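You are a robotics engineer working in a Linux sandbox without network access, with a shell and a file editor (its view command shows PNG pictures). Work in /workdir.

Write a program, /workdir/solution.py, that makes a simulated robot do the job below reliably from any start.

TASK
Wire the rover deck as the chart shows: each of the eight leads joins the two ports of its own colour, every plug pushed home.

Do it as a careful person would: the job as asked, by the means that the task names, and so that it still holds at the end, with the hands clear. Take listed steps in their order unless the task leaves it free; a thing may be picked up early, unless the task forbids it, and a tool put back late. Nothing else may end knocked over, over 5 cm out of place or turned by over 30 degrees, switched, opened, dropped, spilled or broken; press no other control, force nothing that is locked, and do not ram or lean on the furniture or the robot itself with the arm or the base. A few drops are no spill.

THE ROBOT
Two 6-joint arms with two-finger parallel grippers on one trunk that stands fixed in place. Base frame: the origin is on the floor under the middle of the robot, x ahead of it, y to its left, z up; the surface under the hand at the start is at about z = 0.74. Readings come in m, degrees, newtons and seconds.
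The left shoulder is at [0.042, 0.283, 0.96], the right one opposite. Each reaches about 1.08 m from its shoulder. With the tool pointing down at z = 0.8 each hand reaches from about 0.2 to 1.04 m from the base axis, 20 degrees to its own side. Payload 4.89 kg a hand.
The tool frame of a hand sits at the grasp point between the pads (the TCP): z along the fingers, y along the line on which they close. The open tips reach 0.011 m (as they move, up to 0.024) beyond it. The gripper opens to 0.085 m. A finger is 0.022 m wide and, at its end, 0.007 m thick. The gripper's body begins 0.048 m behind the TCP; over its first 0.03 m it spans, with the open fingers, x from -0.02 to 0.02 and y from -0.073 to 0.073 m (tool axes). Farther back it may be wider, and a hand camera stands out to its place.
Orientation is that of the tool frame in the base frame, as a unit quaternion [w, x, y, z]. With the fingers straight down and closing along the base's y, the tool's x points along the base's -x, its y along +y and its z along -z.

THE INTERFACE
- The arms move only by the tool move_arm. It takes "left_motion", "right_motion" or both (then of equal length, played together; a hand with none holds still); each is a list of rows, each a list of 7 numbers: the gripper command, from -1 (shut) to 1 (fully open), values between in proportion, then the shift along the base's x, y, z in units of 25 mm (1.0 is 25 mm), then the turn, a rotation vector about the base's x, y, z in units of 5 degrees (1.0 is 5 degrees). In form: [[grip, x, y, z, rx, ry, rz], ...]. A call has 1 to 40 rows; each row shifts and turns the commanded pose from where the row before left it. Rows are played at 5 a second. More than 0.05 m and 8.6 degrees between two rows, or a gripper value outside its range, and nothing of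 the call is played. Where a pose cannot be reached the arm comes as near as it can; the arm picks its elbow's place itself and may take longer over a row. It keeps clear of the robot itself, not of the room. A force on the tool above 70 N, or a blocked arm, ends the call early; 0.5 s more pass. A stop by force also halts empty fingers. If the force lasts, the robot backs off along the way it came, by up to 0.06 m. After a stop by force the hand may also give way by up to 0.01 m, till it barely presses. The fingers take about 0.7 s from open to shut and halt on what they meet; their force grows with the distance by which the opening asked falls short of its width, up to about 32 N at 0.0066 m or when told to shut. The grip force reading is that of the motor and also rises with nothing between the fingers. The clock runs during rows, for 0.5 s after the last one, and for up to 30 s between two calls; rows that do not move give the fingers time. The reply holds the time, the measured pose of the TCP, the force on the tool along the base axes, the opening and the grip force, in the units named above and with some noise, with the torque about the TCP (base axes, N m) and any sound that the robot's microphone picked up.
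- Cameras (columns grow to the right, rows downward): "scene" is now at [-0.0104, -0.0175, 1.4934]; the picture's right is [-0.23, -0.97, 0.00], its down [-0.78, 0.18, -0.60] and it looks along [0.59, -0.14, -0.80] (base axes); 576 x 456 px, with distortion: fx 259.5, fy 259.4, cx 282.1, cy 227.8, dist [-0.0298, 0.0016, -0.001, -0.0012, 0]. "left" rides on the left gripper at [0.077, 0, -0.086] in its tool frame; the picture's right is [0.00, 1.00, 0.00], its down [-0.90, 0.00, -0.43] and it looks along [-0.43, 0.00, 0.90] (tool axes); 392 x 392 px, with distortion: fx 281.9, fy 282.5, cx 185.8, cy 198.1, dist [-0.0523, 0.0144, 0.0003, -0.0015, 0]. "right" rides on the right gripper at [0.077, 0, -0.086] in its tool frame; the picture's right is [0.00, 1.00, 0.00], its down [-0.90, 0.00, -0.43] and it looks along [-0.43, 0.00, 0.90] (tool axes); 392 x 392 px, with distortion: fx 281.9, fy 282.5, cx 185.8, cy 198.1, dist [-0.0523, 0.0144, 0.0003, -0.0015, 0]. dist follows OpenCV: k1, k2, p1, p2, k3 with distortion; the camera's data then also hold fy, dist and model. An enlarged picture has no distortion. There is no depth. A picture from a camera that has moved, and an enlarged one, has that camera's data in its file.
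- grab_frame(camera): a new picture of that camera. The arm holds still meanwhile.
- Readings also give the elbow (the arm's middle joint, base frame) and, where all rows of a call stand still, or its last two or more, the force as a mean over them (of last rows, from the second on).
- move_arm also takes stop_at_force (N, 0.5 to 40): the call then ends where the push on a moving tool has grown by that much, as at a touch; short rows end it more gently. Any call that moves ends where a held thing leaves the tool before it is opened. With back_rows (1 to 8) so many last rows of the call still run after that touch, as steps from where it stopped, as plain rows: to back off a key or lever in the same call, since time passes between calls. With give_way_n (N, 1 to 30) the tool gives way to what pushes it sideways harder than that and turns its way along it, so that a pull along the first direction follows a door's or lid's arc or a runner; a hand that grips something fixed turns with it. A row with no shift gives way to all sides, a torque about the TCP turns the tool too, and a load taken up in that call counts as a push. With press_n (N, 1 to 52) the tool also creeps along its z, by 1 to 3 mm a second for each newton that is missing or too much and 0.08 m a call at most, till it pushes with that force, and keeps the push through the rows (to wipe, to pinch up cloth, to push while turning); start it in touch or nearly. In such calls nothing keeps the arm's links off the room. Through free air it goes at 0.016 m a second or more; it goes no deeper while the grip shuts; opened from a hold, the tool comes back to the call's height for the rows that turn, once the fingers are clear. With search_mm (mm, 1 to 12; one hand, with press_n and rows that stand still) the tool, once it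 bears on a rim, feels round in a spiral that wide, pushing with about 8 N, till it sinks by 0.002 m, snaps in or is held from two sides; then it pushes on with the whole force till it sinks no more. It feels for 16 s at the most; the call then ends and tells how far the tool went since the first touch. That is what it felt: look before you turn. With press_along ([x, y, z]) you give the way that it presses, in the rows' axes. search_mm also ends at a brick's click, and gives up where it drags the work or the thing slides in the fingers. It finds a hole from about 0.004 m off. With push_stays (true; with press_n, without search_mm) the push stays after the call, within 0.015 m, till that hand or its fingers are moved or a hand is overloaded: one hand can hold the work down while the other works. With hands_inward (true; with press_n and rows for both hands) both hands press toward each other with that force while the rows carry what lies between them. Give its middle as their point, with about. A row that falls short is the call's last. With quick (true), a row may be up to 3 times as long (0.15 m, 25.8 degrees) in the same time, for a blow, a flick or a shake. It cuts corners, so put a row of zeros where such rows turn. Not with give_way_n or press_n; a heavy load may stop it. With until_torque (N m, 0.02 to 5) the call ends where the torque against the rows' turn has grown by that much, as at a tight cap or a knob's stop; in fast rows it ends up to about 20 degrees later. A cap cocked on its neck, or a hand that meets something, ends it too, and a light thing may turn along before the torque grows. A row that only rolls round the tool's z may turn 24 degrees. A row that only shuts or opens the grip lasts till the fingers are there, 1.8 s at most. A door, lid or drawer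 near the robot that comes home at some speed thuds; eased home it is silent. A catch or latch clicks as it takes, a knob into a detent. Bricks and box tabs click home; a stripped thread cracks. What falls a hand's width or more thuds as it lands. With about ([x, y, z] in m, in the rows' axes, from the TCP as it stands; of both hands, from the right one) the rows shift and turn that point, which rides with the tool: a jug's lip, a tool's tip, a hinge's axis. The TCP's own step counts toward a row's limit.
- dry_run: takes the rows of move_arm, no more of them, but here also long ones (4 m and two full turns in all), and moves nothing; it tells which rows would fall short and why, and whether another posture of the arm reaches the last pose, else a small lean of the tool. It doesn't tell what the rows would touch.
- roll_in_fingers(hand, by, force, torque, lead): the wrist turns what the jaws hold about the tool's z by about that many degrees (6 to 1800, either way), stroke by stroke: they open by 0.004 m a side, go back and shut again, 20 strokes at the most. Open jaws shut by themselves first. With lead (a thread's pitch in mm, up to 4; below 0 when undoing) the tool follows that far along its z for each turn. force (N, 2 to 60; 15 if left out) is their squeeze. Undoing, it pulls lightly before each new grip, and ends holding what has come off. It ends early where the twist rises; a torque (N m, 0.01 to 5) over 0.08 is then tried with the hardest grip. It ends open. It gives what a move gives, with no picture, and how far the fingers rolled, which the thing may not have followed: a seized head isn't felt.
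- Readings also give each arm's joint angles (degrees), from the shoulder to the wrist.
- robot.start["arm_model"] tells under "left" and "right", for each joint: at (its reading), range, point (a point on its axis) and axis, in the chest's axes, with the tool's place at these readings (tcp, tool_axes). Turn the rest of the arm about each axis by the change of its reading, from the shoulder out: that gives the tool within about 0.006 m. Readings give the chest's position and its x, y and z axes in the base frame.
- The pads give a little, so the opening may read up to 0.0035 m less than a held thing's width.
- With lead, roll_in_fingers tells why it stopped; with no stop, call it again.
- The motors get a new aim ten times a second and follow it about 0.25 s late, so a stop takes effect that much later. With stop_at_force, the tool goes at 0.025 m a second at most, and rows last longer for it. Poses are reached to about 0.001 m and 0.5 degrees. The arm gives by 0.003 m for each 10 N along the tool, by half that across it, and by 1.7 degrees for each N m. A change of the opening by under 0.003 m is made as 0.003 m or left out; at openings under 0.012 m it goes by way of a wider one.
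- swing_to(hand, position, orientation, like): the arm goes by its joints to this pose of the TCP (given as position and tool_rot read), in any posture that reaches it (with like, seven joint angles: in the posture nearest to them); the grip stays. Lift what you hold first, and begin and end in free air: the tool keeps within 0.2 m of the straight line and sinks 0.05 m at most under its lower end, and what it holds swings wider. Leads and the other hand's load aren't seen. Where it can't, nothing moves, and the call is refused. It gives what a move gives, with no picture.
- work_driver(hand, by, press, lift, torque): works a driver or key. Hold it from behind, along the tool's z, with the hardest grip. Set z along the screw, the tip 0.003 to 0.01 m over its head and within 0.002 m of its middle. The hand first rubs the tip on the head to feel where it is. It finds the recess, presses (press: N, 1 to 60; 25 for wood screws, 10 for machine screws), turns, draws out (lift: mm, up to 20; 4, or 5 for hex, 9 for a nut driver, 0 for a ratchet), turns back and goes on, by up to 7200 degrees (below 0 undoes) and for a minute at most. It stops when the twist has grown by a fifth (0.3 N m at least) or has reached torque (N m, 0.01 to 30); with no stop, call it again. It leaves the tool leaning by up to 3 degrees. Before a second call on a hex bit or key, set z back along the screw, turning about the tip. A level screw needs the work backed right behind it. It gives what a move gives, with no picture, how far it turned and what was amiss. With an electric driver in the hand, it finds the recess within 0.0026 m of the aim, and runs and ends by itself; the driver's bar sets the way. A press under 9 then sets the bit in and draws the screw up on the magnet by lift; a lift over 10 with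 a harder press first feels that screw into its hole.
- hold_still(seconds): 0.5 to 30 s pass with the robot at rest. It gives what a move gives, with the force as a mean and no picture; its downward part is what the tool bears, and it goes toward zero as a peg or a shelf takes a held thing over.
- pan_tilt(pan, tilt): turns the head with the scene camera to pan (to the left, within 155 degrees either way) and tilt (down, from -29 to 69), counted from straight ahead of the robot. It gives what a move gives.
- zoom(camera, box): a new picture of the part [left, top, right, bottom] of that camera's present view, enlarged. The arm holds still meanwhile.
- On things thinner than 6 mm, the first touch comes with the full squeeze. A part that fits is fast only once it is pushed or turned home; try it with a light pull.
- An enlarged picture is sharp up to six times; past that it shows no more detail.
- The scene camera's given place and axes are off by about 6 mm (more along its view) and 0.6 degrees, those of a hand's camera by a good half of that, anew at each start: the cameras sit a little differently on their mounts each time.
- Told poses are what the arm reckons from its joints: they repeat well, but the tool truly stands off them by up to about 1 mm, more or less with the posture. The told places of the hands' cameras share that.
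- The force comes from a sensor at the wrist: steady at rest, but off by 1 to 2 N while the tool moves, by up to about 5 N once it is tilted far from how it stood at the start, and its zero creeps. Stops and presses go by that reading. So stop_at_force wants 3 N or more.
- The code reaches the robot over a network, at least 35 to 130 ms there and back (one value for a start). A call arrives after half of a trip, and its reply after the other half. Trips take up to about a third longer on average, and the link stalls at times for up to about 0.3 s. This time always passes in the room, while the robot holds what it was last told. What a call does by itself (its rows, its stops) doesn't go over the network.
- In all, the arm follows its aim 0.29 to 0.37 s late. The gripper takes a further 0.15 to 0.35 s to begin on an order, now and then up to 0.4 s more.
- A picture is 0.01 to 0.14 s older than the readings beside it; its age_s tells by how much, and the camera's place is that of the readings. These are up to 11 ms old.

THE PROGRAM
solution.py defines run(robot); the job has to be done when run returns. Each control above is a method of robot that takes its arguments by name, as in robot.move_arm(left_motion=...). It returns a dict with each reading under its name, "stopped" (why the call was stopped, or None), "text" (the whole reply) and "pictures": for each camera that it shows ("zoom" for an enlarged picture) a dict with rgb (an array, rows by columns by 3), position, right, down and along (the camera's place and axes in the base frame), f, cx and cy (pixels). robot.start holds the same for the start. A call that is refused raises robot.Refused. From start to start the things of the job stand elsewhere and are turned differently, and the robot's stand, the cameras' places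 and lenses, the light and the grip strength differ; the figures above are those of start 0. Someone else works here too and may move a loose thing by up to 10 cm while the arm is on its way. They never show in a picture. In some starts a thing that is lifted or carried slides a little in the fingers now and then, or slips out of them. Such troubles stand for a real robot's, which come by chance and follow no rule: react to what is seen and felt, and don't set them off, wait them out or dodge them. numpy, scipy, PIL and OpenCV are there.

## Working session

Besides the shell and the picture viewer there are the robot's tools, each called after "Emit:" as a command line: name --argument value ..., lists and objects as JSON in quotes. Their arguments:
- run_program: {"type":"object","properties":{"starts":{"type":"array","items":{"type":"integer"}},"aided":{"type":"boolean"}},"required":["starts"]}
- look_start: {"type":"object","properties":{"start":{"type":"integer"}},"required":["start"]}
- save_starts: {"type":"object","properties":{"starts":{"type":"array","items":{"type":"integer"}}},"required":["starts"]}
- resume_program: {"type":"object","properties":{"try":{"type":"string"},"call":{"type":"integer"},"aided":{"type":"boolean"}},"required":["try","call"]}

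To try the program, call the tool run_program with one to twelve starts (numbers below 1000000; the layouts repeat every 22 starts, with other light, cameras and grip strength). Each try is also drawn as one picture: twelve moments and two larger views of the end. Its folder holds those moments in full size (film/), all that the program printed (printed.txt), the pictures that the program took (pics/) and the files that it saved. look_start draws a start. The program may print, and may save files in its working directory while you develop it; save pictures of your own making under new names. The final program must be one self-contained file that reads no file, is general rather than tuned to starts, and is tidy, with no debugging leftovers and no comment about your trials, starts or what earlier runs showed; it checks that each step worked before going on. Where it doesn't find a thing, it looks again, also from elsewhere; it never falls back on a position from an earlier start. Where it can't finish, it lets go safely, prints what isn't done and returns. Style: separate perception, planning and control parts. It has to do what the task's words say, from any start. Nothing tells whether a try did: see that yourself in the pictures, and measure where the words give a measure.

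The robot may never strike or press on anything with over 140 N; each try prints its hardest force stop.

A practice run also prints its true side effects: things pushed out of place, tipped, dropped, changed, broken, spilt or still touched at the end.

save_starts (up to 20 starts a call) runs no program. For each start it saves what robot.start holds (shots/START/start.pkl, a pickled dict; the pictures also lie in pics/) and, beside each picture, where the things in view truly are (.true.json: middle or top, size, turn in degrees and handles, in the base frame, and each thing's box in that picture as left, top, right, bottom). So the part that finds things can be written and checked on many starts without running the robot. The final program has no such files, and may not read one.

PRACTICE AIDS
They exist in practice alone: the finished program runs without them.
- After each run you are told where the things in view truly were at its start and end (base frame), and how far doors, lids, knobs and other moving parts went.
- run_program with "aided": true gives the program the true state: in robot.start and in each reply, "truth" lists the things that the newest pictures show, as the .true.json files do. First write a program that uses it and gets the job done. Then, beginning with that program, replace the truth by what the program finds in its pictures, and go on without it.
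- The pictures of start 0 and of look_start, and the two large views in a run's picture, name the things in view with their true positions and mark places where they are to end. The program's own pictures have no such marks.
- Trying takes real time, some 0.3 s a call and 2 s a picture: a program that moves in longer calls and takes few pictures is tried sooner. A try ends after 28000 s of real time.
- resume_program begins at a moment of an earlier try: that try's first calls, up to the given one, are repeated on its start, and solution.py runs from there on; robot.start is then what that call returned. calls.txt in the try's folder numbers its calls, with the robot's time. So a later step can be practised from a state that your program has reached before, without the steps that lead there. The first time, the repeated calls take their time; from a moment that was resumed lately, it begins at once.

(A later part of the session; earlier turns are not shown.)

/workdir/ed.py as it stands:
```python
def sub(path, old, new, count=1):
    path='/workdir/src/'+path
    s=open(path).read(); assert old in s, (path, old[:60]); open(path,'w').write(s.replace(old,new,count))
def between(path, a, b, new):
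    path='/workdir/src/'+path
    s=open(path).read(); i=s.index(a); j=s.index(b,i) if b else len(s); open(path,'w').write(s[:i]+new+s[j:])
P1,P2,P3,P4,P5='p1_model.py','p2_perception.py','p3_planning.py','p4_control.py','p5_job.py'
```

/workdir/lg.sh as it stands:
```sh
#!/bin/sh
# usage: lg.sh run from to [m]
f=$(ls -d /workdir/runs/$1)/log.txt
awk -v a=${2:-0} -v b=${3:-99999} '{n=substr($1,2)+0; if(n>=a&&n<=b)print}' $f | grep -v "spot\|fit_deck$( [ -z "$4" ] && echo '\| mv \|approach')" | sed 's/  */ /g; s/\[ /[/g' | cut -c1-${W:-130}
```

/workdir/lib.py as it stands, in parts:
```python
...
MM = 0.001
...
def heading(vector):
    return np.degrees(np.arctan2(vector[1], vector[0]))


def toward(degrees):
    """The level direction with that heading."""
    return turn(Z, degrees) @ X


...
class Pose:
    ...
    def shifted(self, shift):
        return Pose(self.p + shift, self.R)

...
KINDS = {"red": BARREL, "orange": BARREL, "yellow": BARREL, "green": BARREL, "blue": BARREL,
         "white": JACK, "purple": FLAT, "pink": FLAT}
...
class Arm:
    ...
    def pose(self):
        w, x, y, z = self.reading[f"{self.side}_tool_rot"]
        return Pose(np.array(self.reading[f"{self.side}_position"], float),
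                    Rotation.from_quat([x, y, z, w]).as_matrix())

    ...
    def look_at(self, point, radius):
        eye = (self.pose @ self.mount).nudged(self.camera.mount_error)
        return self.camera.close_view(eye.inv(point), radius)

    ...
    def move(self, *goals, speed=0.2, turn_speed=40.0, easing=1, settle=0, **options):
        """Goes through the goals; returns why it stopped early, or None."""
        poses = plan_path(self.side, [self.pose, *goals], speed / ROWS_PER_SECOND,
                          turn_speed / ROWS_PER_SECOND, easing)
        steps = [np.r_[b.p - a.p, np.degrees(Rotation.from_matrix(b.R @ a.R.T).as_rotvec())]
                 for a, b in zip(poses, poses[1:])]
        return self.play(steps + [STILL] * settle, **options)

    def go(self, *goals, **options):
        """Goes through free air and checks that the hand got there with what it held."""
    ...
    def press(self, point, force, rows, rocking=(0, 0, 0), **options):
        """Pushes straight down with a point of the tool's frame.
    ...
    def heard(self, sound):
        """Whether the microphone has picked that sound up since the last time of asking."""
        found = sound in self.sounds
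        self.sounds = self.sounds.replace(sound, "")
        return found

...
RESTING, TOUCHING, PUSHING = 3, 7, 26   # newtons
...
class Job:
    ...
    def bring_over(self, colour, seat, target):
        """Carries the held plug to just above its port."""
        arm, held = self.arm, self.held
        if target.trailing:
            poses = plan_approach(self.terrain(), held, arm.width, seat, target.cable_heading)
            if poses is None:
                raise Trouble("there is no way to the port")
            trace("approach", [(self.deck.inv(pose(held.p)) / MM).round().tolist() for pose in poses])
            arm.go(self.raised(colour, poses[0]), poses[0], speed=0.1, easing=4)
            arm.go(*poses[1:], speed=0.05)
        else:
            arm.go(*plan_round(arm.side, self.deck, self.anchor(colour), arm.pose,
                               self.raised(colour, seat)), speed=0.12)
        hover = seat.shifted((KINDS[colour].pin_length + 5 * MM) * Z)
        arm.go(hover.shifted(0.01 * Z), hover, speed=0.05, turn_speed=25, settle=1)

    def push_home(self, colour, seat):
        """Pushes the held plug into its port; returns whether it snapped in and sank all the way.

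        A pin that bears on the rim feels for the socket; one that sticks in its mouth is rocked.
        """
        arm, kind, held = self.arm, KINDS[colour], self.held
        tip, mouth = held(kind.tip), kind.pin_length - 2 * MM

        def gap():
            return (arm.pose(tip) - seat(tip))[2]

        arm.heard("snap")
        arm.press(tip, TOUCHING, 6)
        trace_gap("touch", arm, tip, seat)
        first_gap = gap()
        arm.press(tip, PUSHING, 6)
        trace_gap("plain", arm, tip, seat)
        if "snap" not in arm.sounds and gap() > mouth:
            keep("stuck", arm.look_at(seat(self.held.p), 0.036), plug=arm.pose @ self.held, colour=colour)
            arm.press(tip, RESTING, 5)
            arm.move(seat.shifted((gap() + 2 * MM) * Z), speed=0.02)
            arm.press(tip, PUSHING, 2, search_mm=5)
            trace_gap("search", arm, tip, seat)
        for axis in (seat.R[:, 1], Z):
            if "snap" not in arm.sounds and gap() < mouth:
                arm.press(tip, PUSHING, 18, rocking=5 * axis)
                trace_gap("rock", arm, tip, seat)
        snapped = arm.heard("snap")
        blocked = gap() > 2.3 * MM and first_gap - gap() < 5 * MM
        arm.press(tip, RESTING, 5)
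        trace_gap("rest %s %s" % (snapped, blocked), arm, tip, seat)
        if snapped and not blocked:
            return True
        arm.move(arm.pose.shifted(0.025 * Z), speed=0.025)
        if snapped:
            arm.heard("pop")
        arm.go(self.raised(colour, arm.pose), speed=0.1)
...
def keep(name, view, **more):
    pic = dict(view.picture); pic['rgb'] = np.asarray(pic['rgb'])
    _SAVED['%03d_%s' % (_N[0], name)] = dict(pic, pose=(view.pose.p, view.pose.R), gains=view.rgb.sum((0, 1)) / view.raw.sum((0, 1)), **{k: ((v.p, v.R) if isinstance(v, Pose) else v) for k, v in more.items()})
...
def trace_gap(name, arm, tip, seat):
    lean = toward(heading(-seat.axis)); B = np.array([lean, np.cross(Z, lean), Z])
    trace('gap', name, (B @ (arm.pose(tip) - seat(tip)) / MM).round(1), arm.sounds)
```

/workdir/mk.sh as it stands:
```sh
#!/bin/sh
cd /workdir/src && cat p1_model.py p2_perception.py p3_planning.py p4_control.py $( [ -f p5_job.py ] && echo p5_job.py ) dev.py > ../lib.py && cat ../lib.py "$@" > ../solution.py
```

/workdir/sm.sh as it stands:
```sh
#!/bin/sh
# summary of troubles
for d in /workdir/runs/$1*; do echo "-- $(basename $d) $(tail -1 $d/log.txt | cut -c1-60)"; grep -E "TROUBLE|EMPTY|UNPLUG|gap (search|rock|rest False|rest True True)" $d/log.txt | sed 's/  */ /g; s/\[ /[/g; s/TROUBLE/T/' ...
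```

```bash
cd /workdir && cat >> pushes.py <<'EOF'
for k,names in (('barrel','ye bl or re gr'),('flat','pu pi'),('white','wh')):
  for end in '01':
    e=[r for r in rows if r['c'][:2] in names and r['c'][-1]==end and 'rest True' in r['st'][-1][0]]; a=np.array([r['st'][-1][1] for r in e]); t=np.array([r['st'][0][1][2]-r['st'][-1][1][2] for r in e])
    rim=t>(8.4 if k!='white' else 13)
    print(k,end,len(e),'rest',a.mean(0).round(1),a.std(0).round(1),'on rim',rim.sum(),np.sort(a[rim,0]) if k=='flat' else a[rim].mean(0).round(1))
EOF
python3 pushes.py 032 | tail -7
```

```text
white 20 of 26 touch [ 8.   9.9 11.2 13.2 13.9] end [-0.2  0.1  0.8  1.7  2. ] travel [ 7.2  9.1 10.  12.1 13.4]
barrel 0 60 rest [-0.5  0.   0.6] [0.7 0.4 0.5] on rim 15 [-0.8  0.1  0.2]
barrel 1 60 rest [-0.4  0.1  0.6] [0.6 0.4 0.5] on rim 10 [-0.4 -0.1  0.5]
flat 0 24 rest [-1.  0.  0.] [1.  0.4 1.1] on rim 5 [-4.6 -2.9 -2.  -0.5 -0.4]
flat 1 24 rest [-0.7  0.1  0.3] [0.6 0.4 0.7] on rim 7 [-2.8 -1.8 -1.7 -1.2 -0.7 -0.6  0.1]
white 0 12 rest [-1.  -0.1  0.5] [0.8 0.5 0.8] on rim 2 [-0.4 -0.4 -0.6]
white 1 12 rest [-0.8  0.1  0.9] [0.6 0.4 0.6] on rim 1 [-1.7  0.6  0.5]
```

```bash
cd /workdir && cat > e.py <<'EOF'
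from ed import *
between(P5,'    def push_home','        for axis in (seat.R[:, 1], Z):','''    def push_home(self, colour, seat):
        """Pushes the held plug into its port; returns whether it snapped in and sank all the way.

        The cable tips the pin toward the hand, so the aim is set ahead. A pin that still bears
        on the rim feels for the socket, and one that sticks in the mouth is rocked.
        """
        arm, kind, held = self.arm, KINDS[colour], self.held
        tip, mouth = held(kind.tip), kind.pin_length - 2.5 * MM

        def gap():
            return (arm.pose(tip) - seat(tip))[2]

        arm.heard("snap")
        for ahead, searching in ((0.7 * MM, False), (2.5 * MM, False), (0, True)):
            aim = ahead * toward(heading(seat.axis)) + (kind.pin_length + 4 * MM) * Z
            arm.move(seat.shifted(aim), speed=0.025, settle=1)
            arm.press(tip, TOUCHING, 6)
            trace_gap("touch" if ahead == 0.7 * MM else "again", arm, tip, seat)
            first_gap = gap()
            if searching:
                arm.press(tip, PUSHING, 2, search_mm=5)
            else:
                arm.press(tip, PUSHING, 6)
            trace_gap("search" if searching else "plain", arm, tip, seat)
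            if "snap" in arm.sounds or gap() < mouth:
                break
            keep("stuck", arm.look_at(seat(self.held.p), 0.036), plug=arm.pose @ self.held, colour=colour)
            arm.press(tip, RESTING, 5)
''')
sub(P5,'''        hover = seat.shifted((KINDS[colour].pin_length + 5 * MM) * Z)
        arm.go(hover.shifted(0.01 * Z), hover, speed=0.05, turn_speed=25, settle=1)
''','''        arm.go(seat.shifted((KINDS[colour].pin_length + 15 * MM) * Z), speed=0.05, turn_speed=25)
''')
EOF
python3 e.py && ./mk.sh && sed -i 's/gap (search|/gap (again|search|/' sm.sh; python3 -c "print([(n, n%22) for n in (2001,2002,2003,2004,2006,2008,2010,2013,2019,2021)])"
```

```text
[(2001, 21), (2002, 0), (2003, 1), (2004, 2), (2006, 4), (2008, 6), (2010, 8), (2013, 11), (2019, 17), (2021, 19)]
```

Emit:
run_program --starts '[9903,777,555,11009,2003,2004,2006,2008,2010,2013,2019,2021]' --aided false

```text
start 9903: the program ran to its end; ended at 1029 s after 554 calls; force stops 0; side effects: none; picture: runs/033_start9903/film.png
truly, at the start (base frame, m): red lead middle [0.674, 0.176, 0.743]; red plug middle [0.563, 0.232, 0.746], turned -115.0 degrees; red plug middle [0.786, 0.126, 0.746], turned -115.0 degrees; orange lead middle [0.569, 0.19, 0.744]; orange plug middle [0.445, 0.191, 0.746], turned -89.0 degrees; orange plug middle [0.693, 0.195, 0.746], turned -88.0 degrees; yellow lead middle [0.516, 0.156, 0.743]; yellow plug middle [0.392, 0.162, 0.746], turned -92.0 degrees; yellow plug middle [0.639, 0.154, 0.746], turned -92.0 degrees; green lead middle [0.562, 0.098, 0.743]; green plug middle [0.439, 0.086, 0.746], turned -83.0 degrees; green plug middle [0.684, 0.115, 0.746], turned -83.0 degrees; blue lead middle [0.566, -0.325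, 0.743]; blue plug middle [0.442, -0.325, 0.746], turned -91.0 degrees; blue plug middle [0.689, -0.329, 0.746], turned -91.0 degrees; white lead middle [0.549, -0.372, 0.743]
truly, at the end (base frame, m): red lead middle [0.619, -0.016, 0.84]; red plug middle [0.579, 0.015, 0.808], turned -90.0 degrees; red plug middle [0.659, 0.01, 0.814], turned -106.0 degrees; orange lead middle [0.549, -0.048, 0.838]; orange plug middle [0.58, -0.025, 0.808], turned -90.0 degrees; orange plug middle [0.506, -0.099, 0.808], turned -30.0 degrees; yellow lead middle [0.598, -0.114, 0.864]; yellow plug middle [0.579, -0.065, 0.808], turned 0.0 degrees; yellow plug middle [0.579, -0.139, 0.81], turned 0.0 degrees; green lead middle [0.469, -0.041, 0.846]; green plug middle [0.464, -0.099, 0.808], turned 179.0 degrees; green plug middle [0.471, -0.033, 0.816], turned 119.0 degrees; blue lead middle [0.481, -0.205, 0.861]; blue plug middle [0.471, -0.217, 0.816], turned -135.0 degrees; blue plug middle [0.464, -0.151, 0.808], turned 165.0 degrees; white lead middle [0.558, -0.185, 0.851]
All eight leads are plugged in.

start 777: the program ran to its end; ended at 1028 s after 551 calls; force stops 0; side effects: none; picture: runs/033_start777/film.png
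truly, at the start (base frame, m): red lead middle [0.681, 0.365, 0.743]; red plug middle [0.557, 0.372, 0.746], turned -90.0 degrees; red plug middle [0.804, 0.364, 0.746], turned -91.0 degrees; orange lead middle [0.579, 0.362, 0.745]; orange plug middle [0.457, 0.349, 0.746], turned -84.0 degrees; orange plug middle [0.702, 0.379, 0.746], turned -86.0 degrees; yellow lead middle [0.542, 0.279, 0.743]; yellow plug middle [0.418, 0.287, 0.746], turned -93.0 degrees; yellow plug middle [0.666, 0.275, 0.746], turned -93.0 degrees; green lead middle [0.521, 0.229, 0.743]; green plug middle [0.398, 0.225, 0.746], turned -87.0 degrees; green plug middle [0.645, 0.237, 0.746], turned -87.0 degrees; blue lead middle [0.574, -0.182, 0.743]; blue plug middle [0.45, -0.18, 0.746], turned -92.0 degrees; blue plug middle [0.697, -0.189, 0.746], turned -92.0 degrees; white lead middle [0.578, -0.255, 0.744]
truly, at the end (base frame, m): red lead middle [0.619, 0.133, 0.854]; red plug middle [0.579, 0.165, 0.808], turned -89.0 degrees; red plug middle [0.659, 0.16, 0.814], turned -106.0 degrees; orange lead middle [0.547, 0.103, 0.84]; orange plug middle [0.579, 0.125, 0.808], turned -90.0 degrees; orange plug middle [0.505, 0.051, 0.808], turned -30.0 degrees; yellow lead middle [0.598, 0.036, 0.865]; yellow plug middle [0.579, 0.085, 0.808], turned 0.0 degrees; yellow plug middle [0.579, 0.011, 0.81], turned 14.0 degrees; green lead middle [0.468, 0.107, 0.847]; green plug middle [0.471, 0.117, 0.816], turned -59.0 degrees; green plug middle [0.464, 0.051, 0.808], turned 0.0 degrees; blue lead middle [0.468, -0.057, 0.859]; blue plug middle [0.471, -0.067, 0.816], turned -136.0 degrees; blue plug middle [0.464, 0.0, 0.808], turned 119.0 degrees; white lead middle [0.557, -0.037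, 0.849]
The pink lead: the lead slipped out of the fingers.
All eight leads are plugged in.

start 555: the program ran to its end; ended at 984 s after 526 calls; force stops 0; side effects: none; picture: runs/033_start555/film.png
truly, at the start (base frame, m): red lead middle [0.589, 0.37, 0.743]; red plug middle [0.466, 0.369, 0.746], turned -89.0 degrees; red plug middle [0.713, 0.375, 0.746], turned -89.0 degrees; orange lead middle [0.663, 0.291, 0.743]; orange plug middle [0.54, 0.305, 0.746], turned -95.0 degrees; orange plug middle [0.787, 0.285, 0.746], turned -93.0 degrees; yellow lead middle [0.592, 0.283, 0.743]; yellow plug middle [0.47, 0.301, 0.746], turned -97.0 degrees; yellow plug middle [0.716, 0.272, 0.746], turned -95.0 degrees; green lead middle [0.526, 0.239, 0.743]; green plug middle [0.403, 0.225, 0.746], turned -82.0 degrees; green plug middle [0.649, 0.257, 0.746], turned -82.0 degrees; blue lead middle [0.531, -0.175, 0.743]; blue plug middle [0.407, -0.176, 0.746], turned -91.0 degrees; blue plug middle [0.655, -0.179, 0.746], turned -91.0 degrees; white lead middle [0.568, -0.216, 0.743]
truly, at the end (base frame, m): red lead middle [0.62, 0.134, 0.855]; red plug middle [0.579, 0.165, 0.808], turned -90.0 degrees; red plug middle [0.659, 0.16, 0.814], turned -104.0 degrees; orange lead middle [0.549, 0.104, 0.851]; orange plug middle [0.579, 0.125, 0.808], turned -90.0 degrees; orange plug middle [0.505, 0.051, 0.808], turned -31.0 degrees; yellow lead middle [0.589, 0.052, 0.875]; yellow plug middle [0.579, 0.085, 0.808], turned 0.0 degrees; yellow plug middle [0.579, 0.011, 0.81], turned 105.0 degrees; green lead middle [0.48, 0.078, 0.874]; green plug middle [0.464, 0.051, 0.808], turned 180.0 degrees; green plug middle [0.471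, 0.117, 0.816], turned 135.0 degrees; blue lead middle [0.478, -0.053, 0.866]; blue plug middle [0.471, -0.067, 0.816], turned -136.0 degrees; blue plug middle [0.464, -0.001, 0.808], turned 120.0 degrees; white lead middle [0.559, -0.034, 0.85]
All eight leads are plugged in.

start 11009: the program ran to its end; ended at 1379 s after 777 calls; force stops 0; side effects: none; picture: runs/033_start11009/film.png
truly, at the start (base frame, m): red lead middle [0.671, 0.39, 0.743]; red plug middle [0.547, 0.389, 0.746], turned -88.0 degrees; red plug middle [0.794, 0.396, 0.746], turned -88.0 degrees; orange lead middle [0.702, 0.319, 0.743]; orange plug middle [0.578, 0.322, 0.746], turned -90.0 degrees; orange plug middle [0.826, 0.32, 0.746], turned -90.0 degrees; yellow lead middle [0.599, 0.273, 0.743]; yellow plug middle [0.476, 0.268, 0.746], turned -87.0 degrees; yellow plug middle [0.723, 0.282, 0.746], turned -87.0 degrees; green lead middle [0.569, 0.219, 0.743]; green plug middle [0.445, 0.212, 0.746], turned -86.0 degrees; green plug middle [0.692, 0.231, 0.746], turned -86.0 degrees; blue lead middle [0.672, -0.215, 0.743]; blue plug middle [0.548, -0.208, 0.746], turned -94.0 degrees; blue plug middle [0.795, -0.227, 0.746], turned -94.0 degrees; white lead middle [0.607, -0.27, 0.743]
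truly, at the end (base frame, m): red lead middle [0.669, 0.134, 0.844]; red plug middle [0.629, 0.165, 0.808], turned -90.0 degrees; red plug middle [0.709, 0.16, 0.814], turned -105.0 degrees; orange lead middle [0.597, 0.103, 0.841]; orange plug middle [0.629, 0.125, 0.808], turned -90.0 degrees; orange plug middle [0.555, 0.051, 0.808], turned -30.0 degrees; yellow lead middle [0.647, 0.042, 0.869]; yellow plug middle [0.629, 0.085, 0.808], turned 0.0 degrees; yellow plug middle [0.629, 0.011, 0.81], turned 15.0 degrees; green lead middle [0.518, 0.107, 0.847]; green plug middle [0.521, 0.117, 0.816], turned -60.0 degrees; green plug middle [0.514, 0.051, 0.808], turned 1.0 degrees; blue lead middle [0.528, -0.055, 0.86]; blue plug middle [0.521, -0.067, 0.816], turned -135.0 degrees; blue plug middle [0.514, -0.001, 0.808], turned -180.0 degrees; white lead middle [0.607, -0.035, 0.85]
The pink lead: the fingers did not shut on what they were to take.
The pink lead: no plug of the lead can be taken.
The pink lead: no plug of the lead can be taken.
All eight leads are plugged in.

start 2003: the program ran to its end; ended at 966 s after 497 calls; force stops 0; side effects: none; picture: runs/033_start2003/film.png
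truly, at the start (base frame, m): red lead middle [0.739, 0.339, 0.745]; red plug middle [0.624, 0.383, 0.746], turned -108.0 degrees; red plug middle [0.856, 0.297, 0.746], turned -111.0 degrees; orange lead middle [0.643, 0.354, 0.743]; orange plug middle [0.521, 0.37, 0.746], turned -96.0 degrees; orange plug middle [0.767, 0.353, 0.746], turned -89.0 degrees; yellow lead middle [0.63, 0.299, 0.743]; yellow plug middle [0.509, 0.325, 0.746], turned -101.0 degrees; yellow plug middle [0.752, 0.278, 0.746], turned -101.0 degrees; green lead middle [0.642, 0.24, 0.743]; green plug middle [0.519, 0.254, 0.746], turned -95.0 degrees; green plug middle [0.766, 0.232, 0.746], turned -95.0 degrees; blue lead middle [0.663, -0.171, 0.743]; blue plug middle [0.54, -0.181, 0.746], turned -86.0 degrees; blue plug middle [0.787, -0.165, 0.746], turned -86.0 degrees; white lead middle [0.653, -0.228, 0.743]
truly, at the end (base frame, m): red lead middle [0.719, 0.134, 0.844]; red plug middle [0.679, 0.165, 0.808], turned -90.0 degrees; red plug middle [0.759, 0.16, 0.814], turned -106.0 degrees; orange lead middle [0.648, 0.103, 0.84]; orange plug middle [0.68, 0.125, 0.808], turned -91.0 degrees; orange plug middle [0.605, 0.051, 0.808], turned -30.0 degrees; yellow lead middle [0.696, 0.043, 0.87]; yellow plug middle [0.679, 0.085, 0.808], turned 0.0 degrees; yellow plug middle [0.679, 0.011, 0.81], turned 15.0 degrees; green lead middle [0.566, 0.107, 0.846]; green plug middle [0.571, 0.117, 0.816], turned -60.0 degrees; green plug middle [0.564, 0.051, 0.808], turned 0.0 degrees; blue lead middle [0.567, -0.06, 0.855]; blue plug middle [0.572, -0.067, 0.816], turned -135.0 degrees; blue plug middle [0.564, -0.001, 0.808], turned 121.0 degrees; white lead middle [0.657, -0.038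, 0.846]
All eight leads are plugged in.

start 2004: the program ran to its end; ended at 985 s after 506 calls; force stops 0; side effects: none; picture: runs/033_start2004/film.png
truly, at the start (base frame, m): red lead middle [0.625, 0.321, 0.743]; red plug middle [0.502, 0.311, 0.746], turned -84.0 degrees; red plug middle [0.748, 0.337, 0.746], turned -84.0 degrees; orange lead middle [0.765, 0.251, 0.743]; orange plug middle [0.642, 0.252, 0.746], turned -89.0 degrees; orange plug middle [0.889, 0.253, 0.746], turned -90.0 degrees; yellow lead middle [0.673, 0.271, 0.743]; yellow plug middle [0.551, 0.246, 0.746], turned -74.0 degrees; yellow plug middle [0.795, 0.291, 0.746], turned -81.0 degrees; green lead middle [0.691, 0.213, 0.743]; green plug middle [0.57, 0.191, 0.746], turned -79.0 degrees; green plug middle [0.812, 0.24, 0.746], turned -79.0 degrees; blue lead middle [0.639, -0.231, 0.743]; blue plug middle [0.516, -0.238, 0.746], turned -83.0 degrees; blue plug middle [0.762, -0.243, 0.746], turned -98.0 degrees; white lead middle [0.732, -0.231, 0.743]
truly, at the end (base frame, m): red lead middle [0.719, 0.083, 0.846]; red plug middle [0.679, 0.115, 0.808], turned -90.0 degrees; red plug middle [0.759, 0.11, 0.814], turned -104.0 degrees; orange lead middle [0.649, 0.053, 0.851]; orange plug middle [0.679, 0.075, 0.808], turned -89.0 degrees; orange plug middle [0.605, 0.001, 0.808], turned -30.0 degrees; yellow lead middle [0.685, 0.006, 0.876]; yellow plug middle [0.679, 0.035, 0.808], turned 1.0 degrees; yellow plug middle [0.679, -0.039, 0.81], turned 105.0 degrees; green lead middle [0.566, 0.057, 0.845]; green plug middle [0.571, 0.067, 0.816], turned -59.0 degrees; green plug middle [0.564, 0.001, 0.808], turned 1.0 degrees; blue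 lead middle [0.579, -0.065, 0.867]; blue plug middle [0.564, -0.051, 0.808], turned -15.0 degrees; blue plug middle [0.571, -0.117, 0.816], turned 30.0 degrees; white lead middle [0.657, -0.086, 0.852]
All eight leads are plugged in.

start 2006: the program ran to its end; ended at 1226 s after 671 calls; force stops 0; side effects: none; picture: runs/033_start2006/film.png
truly, at the start (base frame, m): red lead middle [0.441, 0.429, 0.743]; red plug middle [0.317, 0.429, 0.746], turned -88.0 degrees; red plug middle [0.564, 0.435, 0.746], turned -88.0 degrees; orange lead middle [0.467, 0.361, 0.743]; orange plug middle [0.344, 0.366, 0.746], turned -91.0 degrees; orange plug middle [0.591, 0.36, 0.746], turned -91.0 degrees; yellow lead middle [0.426, 0.32, 0.743]; yellow plug middle [0.303, 0.321, 0.746], turned -89.0 degrees; yellow plug middle [0.55, 0.324, 0.746], turned -89.0 degrees; green lead middle [0.416, 0.266, 0.743]; green plug middle [0.292, 0.263, 0.746], turned -87.0 degrees; green plug middle [0.539, 0.274, 0.746], turned -87.0 degrees; blue lead middle [0.531, -0.136, 0.743]; blue plug middle [0.41, -0.11, 0.746], turned -103.0 degrees; blue plug middle [0.65, -0.167, 0.746], turned -103.0 degrees; white lead middle [0.448, -0.186, 0.743]
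truly, at the end (base frame, m): red lead middle [0.519, 0.184, 0.859]; red plug middle [0.479, 0.215, 0.808], turned -90.0 degrees; red plug middle [0.559, 0.21, 0.814], turned -106.0 degrees; orange lead middle [0.449, 0.152, 0.848]; orange plug middle [0.479, 0.175, 0.808], turned -89.0 degrees; orange plug middle [0.405, 0.101, 0.808], turned -30.0 degrees; yellow lead middle [0.505, 0.087, 0.845]; yellow plug middle [0.479, 0.135, 0.808], turned 0.0 degrees; yellow plug middle [0.479, 0.061, 0.81], turned 1.0 degrees; green lead middle [0.37, 0.158, 0.85]; green plug middle [0.371, 0.167, 0.816], turned -60.0 degrees; green plug middle [0.364, 0.101, 0.808], turned 0.0 degrees; blue lead middle [0.38, 0.003, 0.87]; blue plug middle [0.365, 0.049, 0.808], turned 0.0 degrees; blue plug middle [0.371, -0.017, 0.816], turned 44.0 degrees; white lead middle [0.455, 0.014, 0.848]
The purple lead: the plug does not go in.
All eight leads are plugged in.

start 2008: the program ran to its end; ended at 1591 s after 810 calls; force stops 0; side effects: none; picture: runs/033_start2008/film.png
truly, at the start (base frame, m): red lead middle [0.568, 0.198, 0.743]; red plug middle [0.445, 0.199, 0.746], turned -89.0 degrees; red plug middle [0.692, 0.203, 0.746], turned -89.0 degrees; orange lead middle [0.499, 0.226, 0.743]; orange plug middle [0.376, 0.239, 0.746], turned -95.0 degrees; orange plug middle [0.622, 0.216, 0.746], turned -95.0 degrees; yellow lead middle [0.507, 0.164, 0.743]; yellow plug middle [0.383, 0.163, 0.746], turned -89.0 degrees; yellow plug middle [0.631, 0.169, 0.746], turned -89.0 degrees; green lead middle [0.487, 0.115, 0.743]; green plug middle [0.363, 0.112, 0.746], turned -88.0 degrees; green plug middle [0.61, 0.122, 0.746], turned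 -88.0 degrees; blue lead middle [0.566, -0.274, 0.743]; blue plug middle [0.443, -0.282, 0.746], turned -87.0 degrees; blue plug middle [0.69, -0.271, 0.746], turned -87.0 degrees; white lead middle [0.497, -0.296, 0.743]
truly, at the end (base frame, m): red lead middle [0.568, 0.033, 0.85]; red plug middle [0.529, 0.065, 0.808], turned -90.0 degrees; red plug middle [0.609, 0.06, 0.814], turned -105.0 degrees; orange lead middle [0.498, 0.003, 0.84]; orange plug middle [0.529, 0.025, 0.808], turned -89.0 degrees; orange plug middle [0.455, -0.049, 0.808], turned -30.0 degrees; yellow lead middle [0.539, -0.046, 0.875]; yellow plug middle [0.529, -0.015, 0.808], turned 0.0 degrees; yellow plug middle [0.529, -0.089, 0.81], turned 90.0 degrees; green lead middle [0.417, 0.007, 0.845]; green plug middle [0.421, 0.017, 0.816], turned -59.0 degrees; green plug middle [0.414, -0.049, 0.808], turned 0.0 degrees; blue lead middle [0.431, -0.139, 0.874]; blue plug middle [0.421, -0.167, 0.816], turned -150.0 degrees; blue plug middle [0.414, -0.101, 0.808], turned -179.0 degrees; white lead middle [0.507, -0.135, 0.849]
The purple lead: the plug does not show in the fingers.
All eight leads are plugged in.

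start 2010: the program ran to its end; ended at 1120 s after 569 calls; force stops 0; side effects: none; picture: runs/033_start2010/film.png
truly, at the start (base frame, m): red lead middle [0.416, 0.423, 0.743]; red plug middle [0.293, 0.426, 0.746], turned -90.0 degrees; red plug middle [0.54, 0.425, 0.746], turned -90.0 degrees; orange lead middle [0.434, 0.361, 0.743]; orange plug middle [0.311, 0.366, 0.746], turned -91.0 degrees; orange plug middle [0.558, 0.36, 0.746], turned -91.0 degrees; yellow lead middle [0.445, 0.324, 0.743]; yellow plug middle [0.321, 0.326, 0.746], turned -90.0 degrees; yellow plug middle [0.569, 0.325, 0.746], turned -90.0 degrees; green lead middle [0.447, 0.287, 0.743]; green plug middle [0.323, 0.294, 0.746], turned -92.0 degrees; green plug middle [0.57, 0.286, 0.746], turned -92.0 degrees; blue lead middle [0.445, -0.119, 0.743]; blue plug middle [0.321, -0.12, 0.746], turned -91.0 degrees; blue plug middle [0.569, -0.123, 0.746], turned -91.0 degrees; white lead middle [0.552, -0.16, 0.743]
truly, at the end (base frame, m): red lead middle [0.522, 0.202, 0.877]; red plug middle [0.559, 0.21, 0.814], turned 75.0 degrees; red plug middle [0.479, 0.215, 0.808], turned 91.0 degrees; orange lead middle [0.449, 0.152, 0.849]; orange plug middle [0.479, 0.175, 0.808], turned -90.0 degrees; orange plug middle [0.405, 0.101, 0.808], turned -30.0 degrees; yellow lead middle [0.5, 0.086, 0.863]; yellow plug middle [0.479, 0.135, 0.808], turned 0.0 degrees; yellow plug middle [0.479, 0.061, 0.81], turned -1.0 degrees; green lead middle [0.369, 0.158, 0.851]; green plug middle [0.371, 0.167, 0.816], turned -60.0 degrees; green plug middle [0.364, 0.101, 0.808], turned 0.0 degrees; blue lead middle [0.368, -0.009, 0.849]; blue plug middle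 [0.371, -0.017, 0.816], turned -135.0 degrees; blue plug middle [0.364, 0.049, 0.808], turned -180.0 degrees; white lead middle [0.455, 0.015, 0.852]
All eight leads are plugged in.

start 2013: the program ran to its end; ended at 1000 s after 515 calls; force stops 0; side effects: none; picture: runs/033_start2013/film.png
truly, at the start (base frame, m): red lead middle [0.618, 0.321, 0.743]; red plug middle [0.497, 0.295, 0.746], turned -76.0 degrees; red plug middle [0.738, 0.353, 0.746], turned -76.0 degrees; orange lead middle [0.547, 0.345, 0.744]; orange plug middle [0.431, 0.388, 0.746], turned -105.0 degrees; orange plug middle [0.657, 0.288, 0.746], turned -124.0 degrees; yellow lead middle [0.488, 0.267, 0.743]; yellow plug middle [0.365, 0.268, 0.746], turned -89.0 degrees; yellow plug middle [0.612, 0.271, 0.746], turned -89.0 degrees; green lead middle [0.523, 0.226, 0.743]; green plug middle [0.4, 0.235, 0.746], turned -93.0 degrees; green plug middle [0.647, 0.221, 0.746], turned -93.0 degrees; blue lead middle [0.478, -0.178, 0.743]; blue plug middle [0.354, -0.168, 0.746], turned -96.0 degrees; blue plug middle [0.601, -0.193, 0.746], turned -96.0 degrees; white lead middle [0.527, -0.26, 0.743]
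truly, at the end (base frame, m): red lead middle [0.57, 0.134, 0.855]; red plug middle [0.529, 0.165, 0.808], turned -89.0 degrees; red plug middle [0.609, 0.16, 0.814], turned -105.0 degrees; orange lead middle [0.499, 0.103, 0.856]; orange plug middle [0.455, 0.051, 0.808], turned 149.0 degrees; orange plug middle [0.529, 0.125, 0.808], turned 90.0 degrees; yellow lead middle [0.546, 0.04, 0.868]; yellow plug middle [0.529, 0.085, 0.808], turned 0.0 degrees; yellow plug middle [0.529, 0.011, 0.81], turned 1.0 degrees; green lead middle [0.418, 0.108, 0.85]; green plug middle [0.421, 0.117, 0.816], turned -55.0 degrees; green plug middle [0.414, 0.051, 0.808], turned 0.0 degrees; blue lead middle [0.43, -0.018, 0.871]; blue plug middle [0.414, -0.001, 0.808], turned -59.0 degrees; blue plug middle [0.421, -0.067, 0.816], turned 30.0 degrees; white lead middle [0.505, -0.038, 0.851]
All eight leads are plugged in.

start 2019: the program ran to its end; ended at 979 s after 525 calls; force stops 0; side effects: none; picture: runs/033_start2019/film.png
truly, at the start (base frame, m): red lead middle [0.479, 0.211, 0.743]; red plug middle [0.355, 0.204, 0.746], turned -86.0 degrees; red plug middle [0.602, 0.222, 0.746], turned -86.0 degrees; orange lead middle [0.559, 0.167, 0.743]; orange plug middle [0.438, 0.194, 0.746], turned -95.0 degrees; orange plug middle [0.679, 0.139, 0.746], turned -100.0 degrees; yellow lead middle [0.498, 0.166, 0.745]; yellow plug middle [0.376, 0.147, 0.746], turned -83.0 degrees; yellow plug middle [0.618, 0.194, 0.746], turned -79.0 degrees; green lead middle [0.446, 0.074, 0.743]; green plug middle [0.323, 0.073, 0.746], turned -88.0 degrees; green plug middle [0.57, 0.08, 0.746], turned -88.0 degrees; blue lead middle [0.416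, -0.328, 0.743]; blue plug middle [0.293, -0.329, 0.746], turned -90.0 degrees; blue plug middle [0.54, -0.331, 0.746], turned -90.0 degrees; white lead middle [0.446, -0.373, 0.743]
truly, at the end (base frame, m): red lead middle [0.519, -0.017, 0.852]; red plug middle [0.479, 0.015, 0.808], turned -89.0 degrees; red plug middle [0.559, 0.01, 0.814], turned -105.0 degrees; orange lead middle [0.447, -0.047, 0.841]; orange plug middle [0.479, -0.025, 0.808], turned -90.0 degrees; orange plug middle [0.405, -0.099, 0.808], turned -30.0 degrees; yellow lead middle [0.496, -0.12, 0.857]; yellow plug middle [0.479, -0.065, 0.808], turned 0.0 degrees; yellow plug middle [0.479, -0.139, 0.81], turned 0.0 degrees; green lead middle [0.368, -0.043, 0.846]; green plug middle [0.371, -0.033, 0.816], turned -60.0 degrees; green plug middle [0.364, -0.099, 0.808], turned 0.0 degrees; blue lead middle [0.378, -0.189, 0.875]; blue plug middle [0.371, -0.217, 0.816], turned -151.0 degrees; blue plug middle [0.363, -0.151, 0.808], turned -180.0 degrees; white lead middle [0.457, -0.186, 0.85]
All eight leads are plugged in.

start 2021: the program ran to its end; ended at 1081 s after 562 calls; force stops 0; side effects: none; picture: runs/033_start2021/film.png
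truly, at the start (base frame, m): red lead middle [0.632, 0.32, 0.743]; red plug middle [0.51, 0.34, 0.746], turned -98.0 degrees; red plug middle [0.754, 0.304, 0.746], turned -98.0 degrees; orange lead middle [0.52, 0.309, 0.743]; orange plug middle [0.399, 0.336, 0.746], turned -101.0 degrees; orange plug middle [0.642, 0.287, 0.746], turned -101.0 degrees; yellow lead middle [0.546, 0.241, 0.743]; yellow plug middle [0.422, 0.236, 0.746], turned -87.0 degrees; yellow plug middle [0.669, 0.25, 0.746], turned -87.0 degrees; green lead middle [0.55, 0.178, 0.743]; green plug middle [0.427, 0.166, 0.746], turned -84.0 degrees; green plug middle [0.673, 0.193, 0.746], turned -84.0 degrees; blue lead middle [0.525, -0.242, 0.746]; blue plug middle [0.402, -0.224, 0.746], turned -98.0 degrees; blue plug middle [0.643, -0.277, 0.747], turned -110.0 degrees; white lead middle [0.658, -0.244, 0.743]
truly, at the end (base frame, m): red lead middle [0.62, 0.084, 0.842]; red plug middle [0.579, 0.115, 0.808], turned -90.0 degrees; red plug middle [0.659, 0.11, 0.814], turned -105.0 degrees; orange lead middle [0.549, 0.054, 0.842]; orange plug middle [0.505, 0.001, 0.808], turned 149.0 degrees; orange plug middle [0.579, 0.075, 0.808], turned 91.0 degrees; yellow lead middle [0.589, 0.006, 0.874]; yellow plug middle [0.579, 0.035, 0.808], turned 1.0 degrees; yellow plug middle [0.579, -0.039, 0.81], turned 90.0 degrees; green lead middle [0.47, 0.058, 0.849]; green plug middle [0.465, 0.001, 0.808], turned -180.0 degrees; green plug middle [0.471, 0.067, 0.816], turned 120.0 degrees; blue lead middle [0.472, -0.11, 0.859]; blue plug middle [0.472, -0.117, 0.816], turned -135.0 degrees; blue plug middle [0.464, -0.052, 0.808], turned 120.0 degrees; white lead middle [0.557,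 -0.087, 0.849]
All eight leads are plugged in.
```

```bash
cd /workdir; W=70 ./sm.sh 033 12 | grep -v "gap"; python3 pushes.py 033 v
```

```text
-- 033_start11009 [777] real time 1218.018 cpu 129.84
[229] T pink the fingers did not shut on what they were to take
[314] T pink no plug of the lead can be taken
[398] T pink no plug of the lead can be taken
-- 033_start2003 [497] real time 924.587 cpu 74.115
-- 033_start2004 [506] real time 971.348 cpu 78.455
-- 033_start2006 [671] real time 1207.911 cpu 93.622
-- 033_start2008 [810] real time 1518.804 cpu 120.605
[367] EMPTY ('purple', 0)
[547] UNPLUG ('purple', 1)
[561] T purple the plug does not show in the fingers
[567] EMPTY ('pink', 0)
[567] EMPTY ('pink', 1)
[748] UNPLUG ('pink', 0)
-- 033_start2010 [569] real time 1084.913 cpu 85.844
-- 033_start2013 [515] real time 986.862 cpu 78.009
-- 033_start2019 [525] real time 992.12 cpu 79.679
-- 033_start2021 [562] real time 1032.558 cpu 88.211
-- 033_start555 [526] real time 951.404 cpu 81.248
-- 033_start777 [551] real time 988.407 cpu 86.274
[242] T pink the lead slipped out of the fingers
-- 033_start9903 [554] real time 978.671 cpu 83.772
200 pushes 194 plain
barrel 119 of 120 touch [ 4.9  6.7  8.   9.7 11.4] end [-0.9 -0.1  0.5  1.3  2. ] travel [ 5.1  6.3  7.2  8.9 10.2]
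flat 52 of 56 touch [ 4.8  6.7  7.6  9.4 10.6] end [-0.6  0.   0.6  1.5 10.5] travel [-0.1  5.3  6.9  8.1  9.1]
white 23 of 24 touch [ 7.3  8.6 10.8 13.4 13.8] end [0.1 0.2 0.6 1.2 1.6] travel [ 6.5  7.8 10.2 12.7 13.1]
2004 [96] purple0 16.8 c(-4.9,26.7) a45 r0 s0/46 | to(-0.2,10.1) pl(-1.6,9.4) ag(-2.8,9.4) pl(-3.5,3.8) ro(-3.3,-0.7)* | 
2006 [121] purple1 10.1 c(-2.2,22.0) a40 r98 s0/34 | to(-1.4,8.1) pl(-1.5,8.0) ag(-1.9,8.0) pl(-2.0,7.8) ag(-0.2,9.2) se(-1.8,7.7) | c(-2.0,23.4) a40 r98 s0/21
2006 [144] purple1 10.1 c(-2.0,23.4) a40 r98 s0/21 | to(-2.2,7.1) pl(-2.4,7.0) ag(-0.9,8.5) pl(-2.2,6.8) ag(1.6,8.9) se(-2.0,7.0) | c(-1.6,23.7) a40 r98 s0/18
2006 [167] purple1 10.1 c(-1.6,23.7) a40 r98 s0/18 | to(-2.2,7.0) pl(-2.2,6.9) ag(-2.4,6.7) pl(-2.4,6.6) ag(0.8,8.7) se(-2.8,6.9) | 
2021 [183] white0 12.0 c(-3.7,24.5) a42 r0 s0/24 | to(-1.1,14.5) pl(-2.2,7.4) ro(-0.8,0.5)* | 
2021 [555] green1 12.0 c(-2.0,20.9) a43 r0 s0/26 | to(-0.4,9.8) pl(0.9,5.2) ro(-0.8,0.6)* | 
barrel 0 60 rest [-0.7  0.1  0.7] [0.7 0.4 0.6] on rim 11 [-0.9  0.2  0.5]
barrel 1 60 rest [-0.5  0.1  0.5] [0.6 0.5 0.5] on rim 16 [-0.4  0.2  0.4]
flat 0 26 rest [-1.2 -0.1  0.4] [0.6 0.3 0.6] on rim 4 [-3.1 -2.3 -1.2 -1.1]
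flat 1 27 rest [-0.9  0.1  0.7] [0.7 0.3 0.5] on rim 4 [-3.  -2.4 -0.8 -0.6]
white 0 12 rest [-1.2 -0.1  0.8] [0.6 0.5 0.3] on rim 1 [-0.8 -0.1  0.5]
white 1 12 rest [-0.8  0.   0.7] [0.6 0.6 0.4] on rim 0 [nan nan nan]/workdir/pushes.py:28: RuntimeWarning: Mean of empty slice.
  print(k,end,len(e),'rest',a.mean(0).round(1),a.std(0).round(1),'on rim',rim.sum(),np.sort(a[rim,0]) if k=='flat' else a[rim].mean(0).round(1))
numpy/_core/_methods.py:136: RuntimeWarning: invalid value encountered in divide
  ret = um.true_divide(
```

```bash
cd /workdir && W=110 ./lg.sh 033_start2008 60 370 | grep -v "support\|insertion" | head -90
```

```text
[62] gap touch [-0.4 -0.3 7.4] 
[63] gap plain [-0.6 -0.1 0. ] snap
[64] gap rest True False [-0.5 -0.2 0.1] 
[68] cover 100+ 100+ 0 0 0 0 0 0 16 6 0 0 0 0 3 18
[74] ==== PLUG purple [0, 1] 145.1
[84] located purple [-41. -301. 3.5] yaw -177 pitch -0 roll -1 0.849
[84] grasp 2.092 ('c(-4.7,25.6) a45 r0', 29, [4.0, 45.0, 0.0]) cable 9
[91] measured c(-4.7,25.6) a45 r0 -> c(-3.9,26.2) a45 r0 [0.0 35.5]
[96] gap touch [-0.7 -0.2 7.6] 
[97] gap plain [-0.5 -0.4 0.2] snap
[98] gap rest True False [-0.8 -0.3 0.3] 
[100] ==== PLUG purple [1] 205.1
[110] located purple [155.9 -232.9 13.2] yaw -121 pitch 24 roll -89 0.83
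[110] grasp -8.866 ('c(-2.9,21.6) a35 r90', 21, [60.0, 31.0, 1.0]) cable 8
[117] measured c(-2.9,21.6) a35 r90 -> c(-2.4,20.8) a35 r90 [0.0 33.0]
[121] gap touch [-0.3 0. 5.8] 
[122] gap plain [-0.5 0.2 0.2] snap
[123] gap rest True False [-0.5 0.2 0.2] 
[127] cover 100+ 100+ 100+ 100+ 0 0 0 3 16 6 0 0 0 0 3 22
[127] ==== PLUG white [0, 1] 252.3
[137] located white [-48.1 -214.1 4.7] yaw 176 pitch 2 roll -0 0.684
[137] grasp 82.171 ('c(-3.6,27.4) a55 r15', 19, [7.0, 34.0, 18.0]) cable 9
[143] located white [199.2 -231.8 4.4] yaw -4 pitch 0 roll 2 0.736
[143] grasp inf None cable 9
[143] pinch c(0.0,19.0) a90 r-0 22 [-4.0, 0.0, 0.0] [-12.94 -48.3 0. ]
[159] located white [-62.6 -263.9 4.9] yaw -178 pitch 1 roll -2 0.68
[159] grasp 1.693 ('c(-3.7,24.5) a45 r0', 24, [2.0, 45.0, 0.0]) cable 9
[166] measured c(-3.7,24.5) a45 r0 -> c(-3.3,24.8) a45 r0 [0.0 28.7]
[171] gap touch [-0.2 -0.5 10.5] 
[172] gap plain [-0.4 -0.9 0.6] snap
[173] gap rest True False [-0.3 -0.8 0.6] 
[175] ==== PLUG white [1] 350.4
[185] located white [69. -206.7 15.1] yaw -129 pitch 39 roll -15 0.852
[185] grasp 2.11 ('c(-5.6,23.4) a35 r0', 24, [39.0, 15.0, -12.0]) cable 7
[192] measured c(-5.6,23.4) a35 r0 -> c(-4.0,22.1) a38 r0 [0.0 30.2]
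[196] gap touch [-0.3 -0.6 9.4] 
[197] gap plain [-0.9 -1. 0.1] snap
[198] gap rest True False [-0.9 -0.9 0.1] 
[202] cover 100+ 100+ 60+ 100+ 95+ 92+ 0 1 15 6 0 0 0 0 2 21
[202] ==== PLUG pink [0, 1] 401.1
[212] located pink [39.5 -330.1 3.9] yaw -164 pitch 0 roll 0 0.851
[212] grasp 2.093 ('c(-4.7,25.6) a45 r0', 29, [16.0, 45.0, 0.0]) cable 9
[219] measured c(-4.7,25.6) a45 r0 -> c(-4.3,25.9) a45 r0 [0.0 31.0]
[224] gap touch [0. -0.1 7.3] 
[225] gap plain [-0.3 -0.4 0.5] snap
[226] gap rest True False [-0.4 -0.3 0.6] 
[228] ==== PLUG pink [1] 460.5
[238] located pink [155.3 -272. 7.9] yaw -109 pitch 8 roll -89 0.821
[238] grasp -10.217 ('c(-1.4,22.3) a45 r90', 21, [73.0, 37.0, 2.0]) cable 7
[245] measured c(-1.4,22.3) a45 r90 -> c(-0.4,24.3) a63 r90 [0.0 41.7]
[249] gap touch [-0. -0.2 7.3] 
[250] gap plain [-0.1 -0.2 0.7] snap
[251] gap rest True False [0.1 -0.3 0.7] 
[255] cover 100+ 100+ 58+ 100+ 95+ 91+ 100+ 100+ 16 6 0 0 0 0 3 18
[255] ==== PLUG blue [0, 1] 509.2
[265] located blue [20.9 -206.4 4.9] yaw -177 pitch -0 roll 0 0.907
[265] grasp 6.799 ('c(-0.8,24.4) a60 r0', 20, [3.0, 30.0, 0.0]) cable 9
[271] located blue [268.6 -197.1 4.8] yaw 3 pitch -0 roll 0 0.947
[271] grasp inf None cable 9
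[278] measured c(-0.8,24.4) a60 r0 -> c(-0.4,24.7) a60 r0 [0.0 41.5]
[283] gap touch [0.5 -0.5 7.8] 
[284] gap plain [0.7 -0.2 0.4] snap
[285] gap rest True False [0.7 -0.3 0.4] 
[287] ==== PLUG blue [1] 572.5
[297] located blue [25.5 -255.3 10.2] yaw -118 pitch 21 roll -16 0.939
[297] grasp 8.698 ('c(-1.4,22.3) a45 r15', 26, [62.0, 24.0, -1.0]) cable 9
[304] measured c(-1.4,22.3) a45 r0 -> c(-0.0,22.0) a45 r0 [0.0 25.4]
[308] gap touch [-0.7 -1.2 6.1] 
[309] gap plain [-0.8 -0.9 0.1] snap
[310] gap rest True False [-0.7 -0.9 0.2] 
[314] cover 100+ 100+ 29+ 100+ 97+ 89+ 100+ 100+ 100+ 100+ 0 0 0 0 2 19
[314] ==== PLUG orange [0, 1] 134.8
[324] located orange [-45.9 314.1 5.6] yaw 175 pitch 0 roll -3 0.873
[324] grasp 1.711 ('c(-3.7,24.5) a45 r0', 24, [-5.0, 45.0, 0.0]) cable 9
[331] measured c(-3.7,24.5) a45 r0 -> c(-4.5,24.0) a45 r0 [0.0 51.9]
[336] gap touch [-0.5 -0. 8.6] 
[337] gap plain [-0.5 0. 1.8] snap
[338] gap rest True False [-0.3 -0. 1.8] 
[340] ==== PLUG orange [1] 682.1
[350] located orange [136.8 238.3 13.6] yaw 100 pitch 35 roll 15 0.857
[350] grasp 0.785 ('c(-2.9,21.6) a35 r0', 24, [-67.0, 19.0, 13.0]) cable 6
[357] measured c(-2.9,21.6) a35 r0 -> c(-2.5,21.9) a38 r0 [0.0 28.8]
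[361] gap touch [-0.4 0. 7.9] 
[362] gap plain [-0.5 -0. 0.8] snap
[363] gap rest True False [-0.5 0. 0.9] 
[367] cover 69+ 100+ 29+ 100+ 96+ 89+ 100+ 100+ 100+ 100+ 100+ 100+ 0 0 2 15
[367] EMPTY ('purple', 0)
[367] ==== PLUG red [0, 1] 733.0
```

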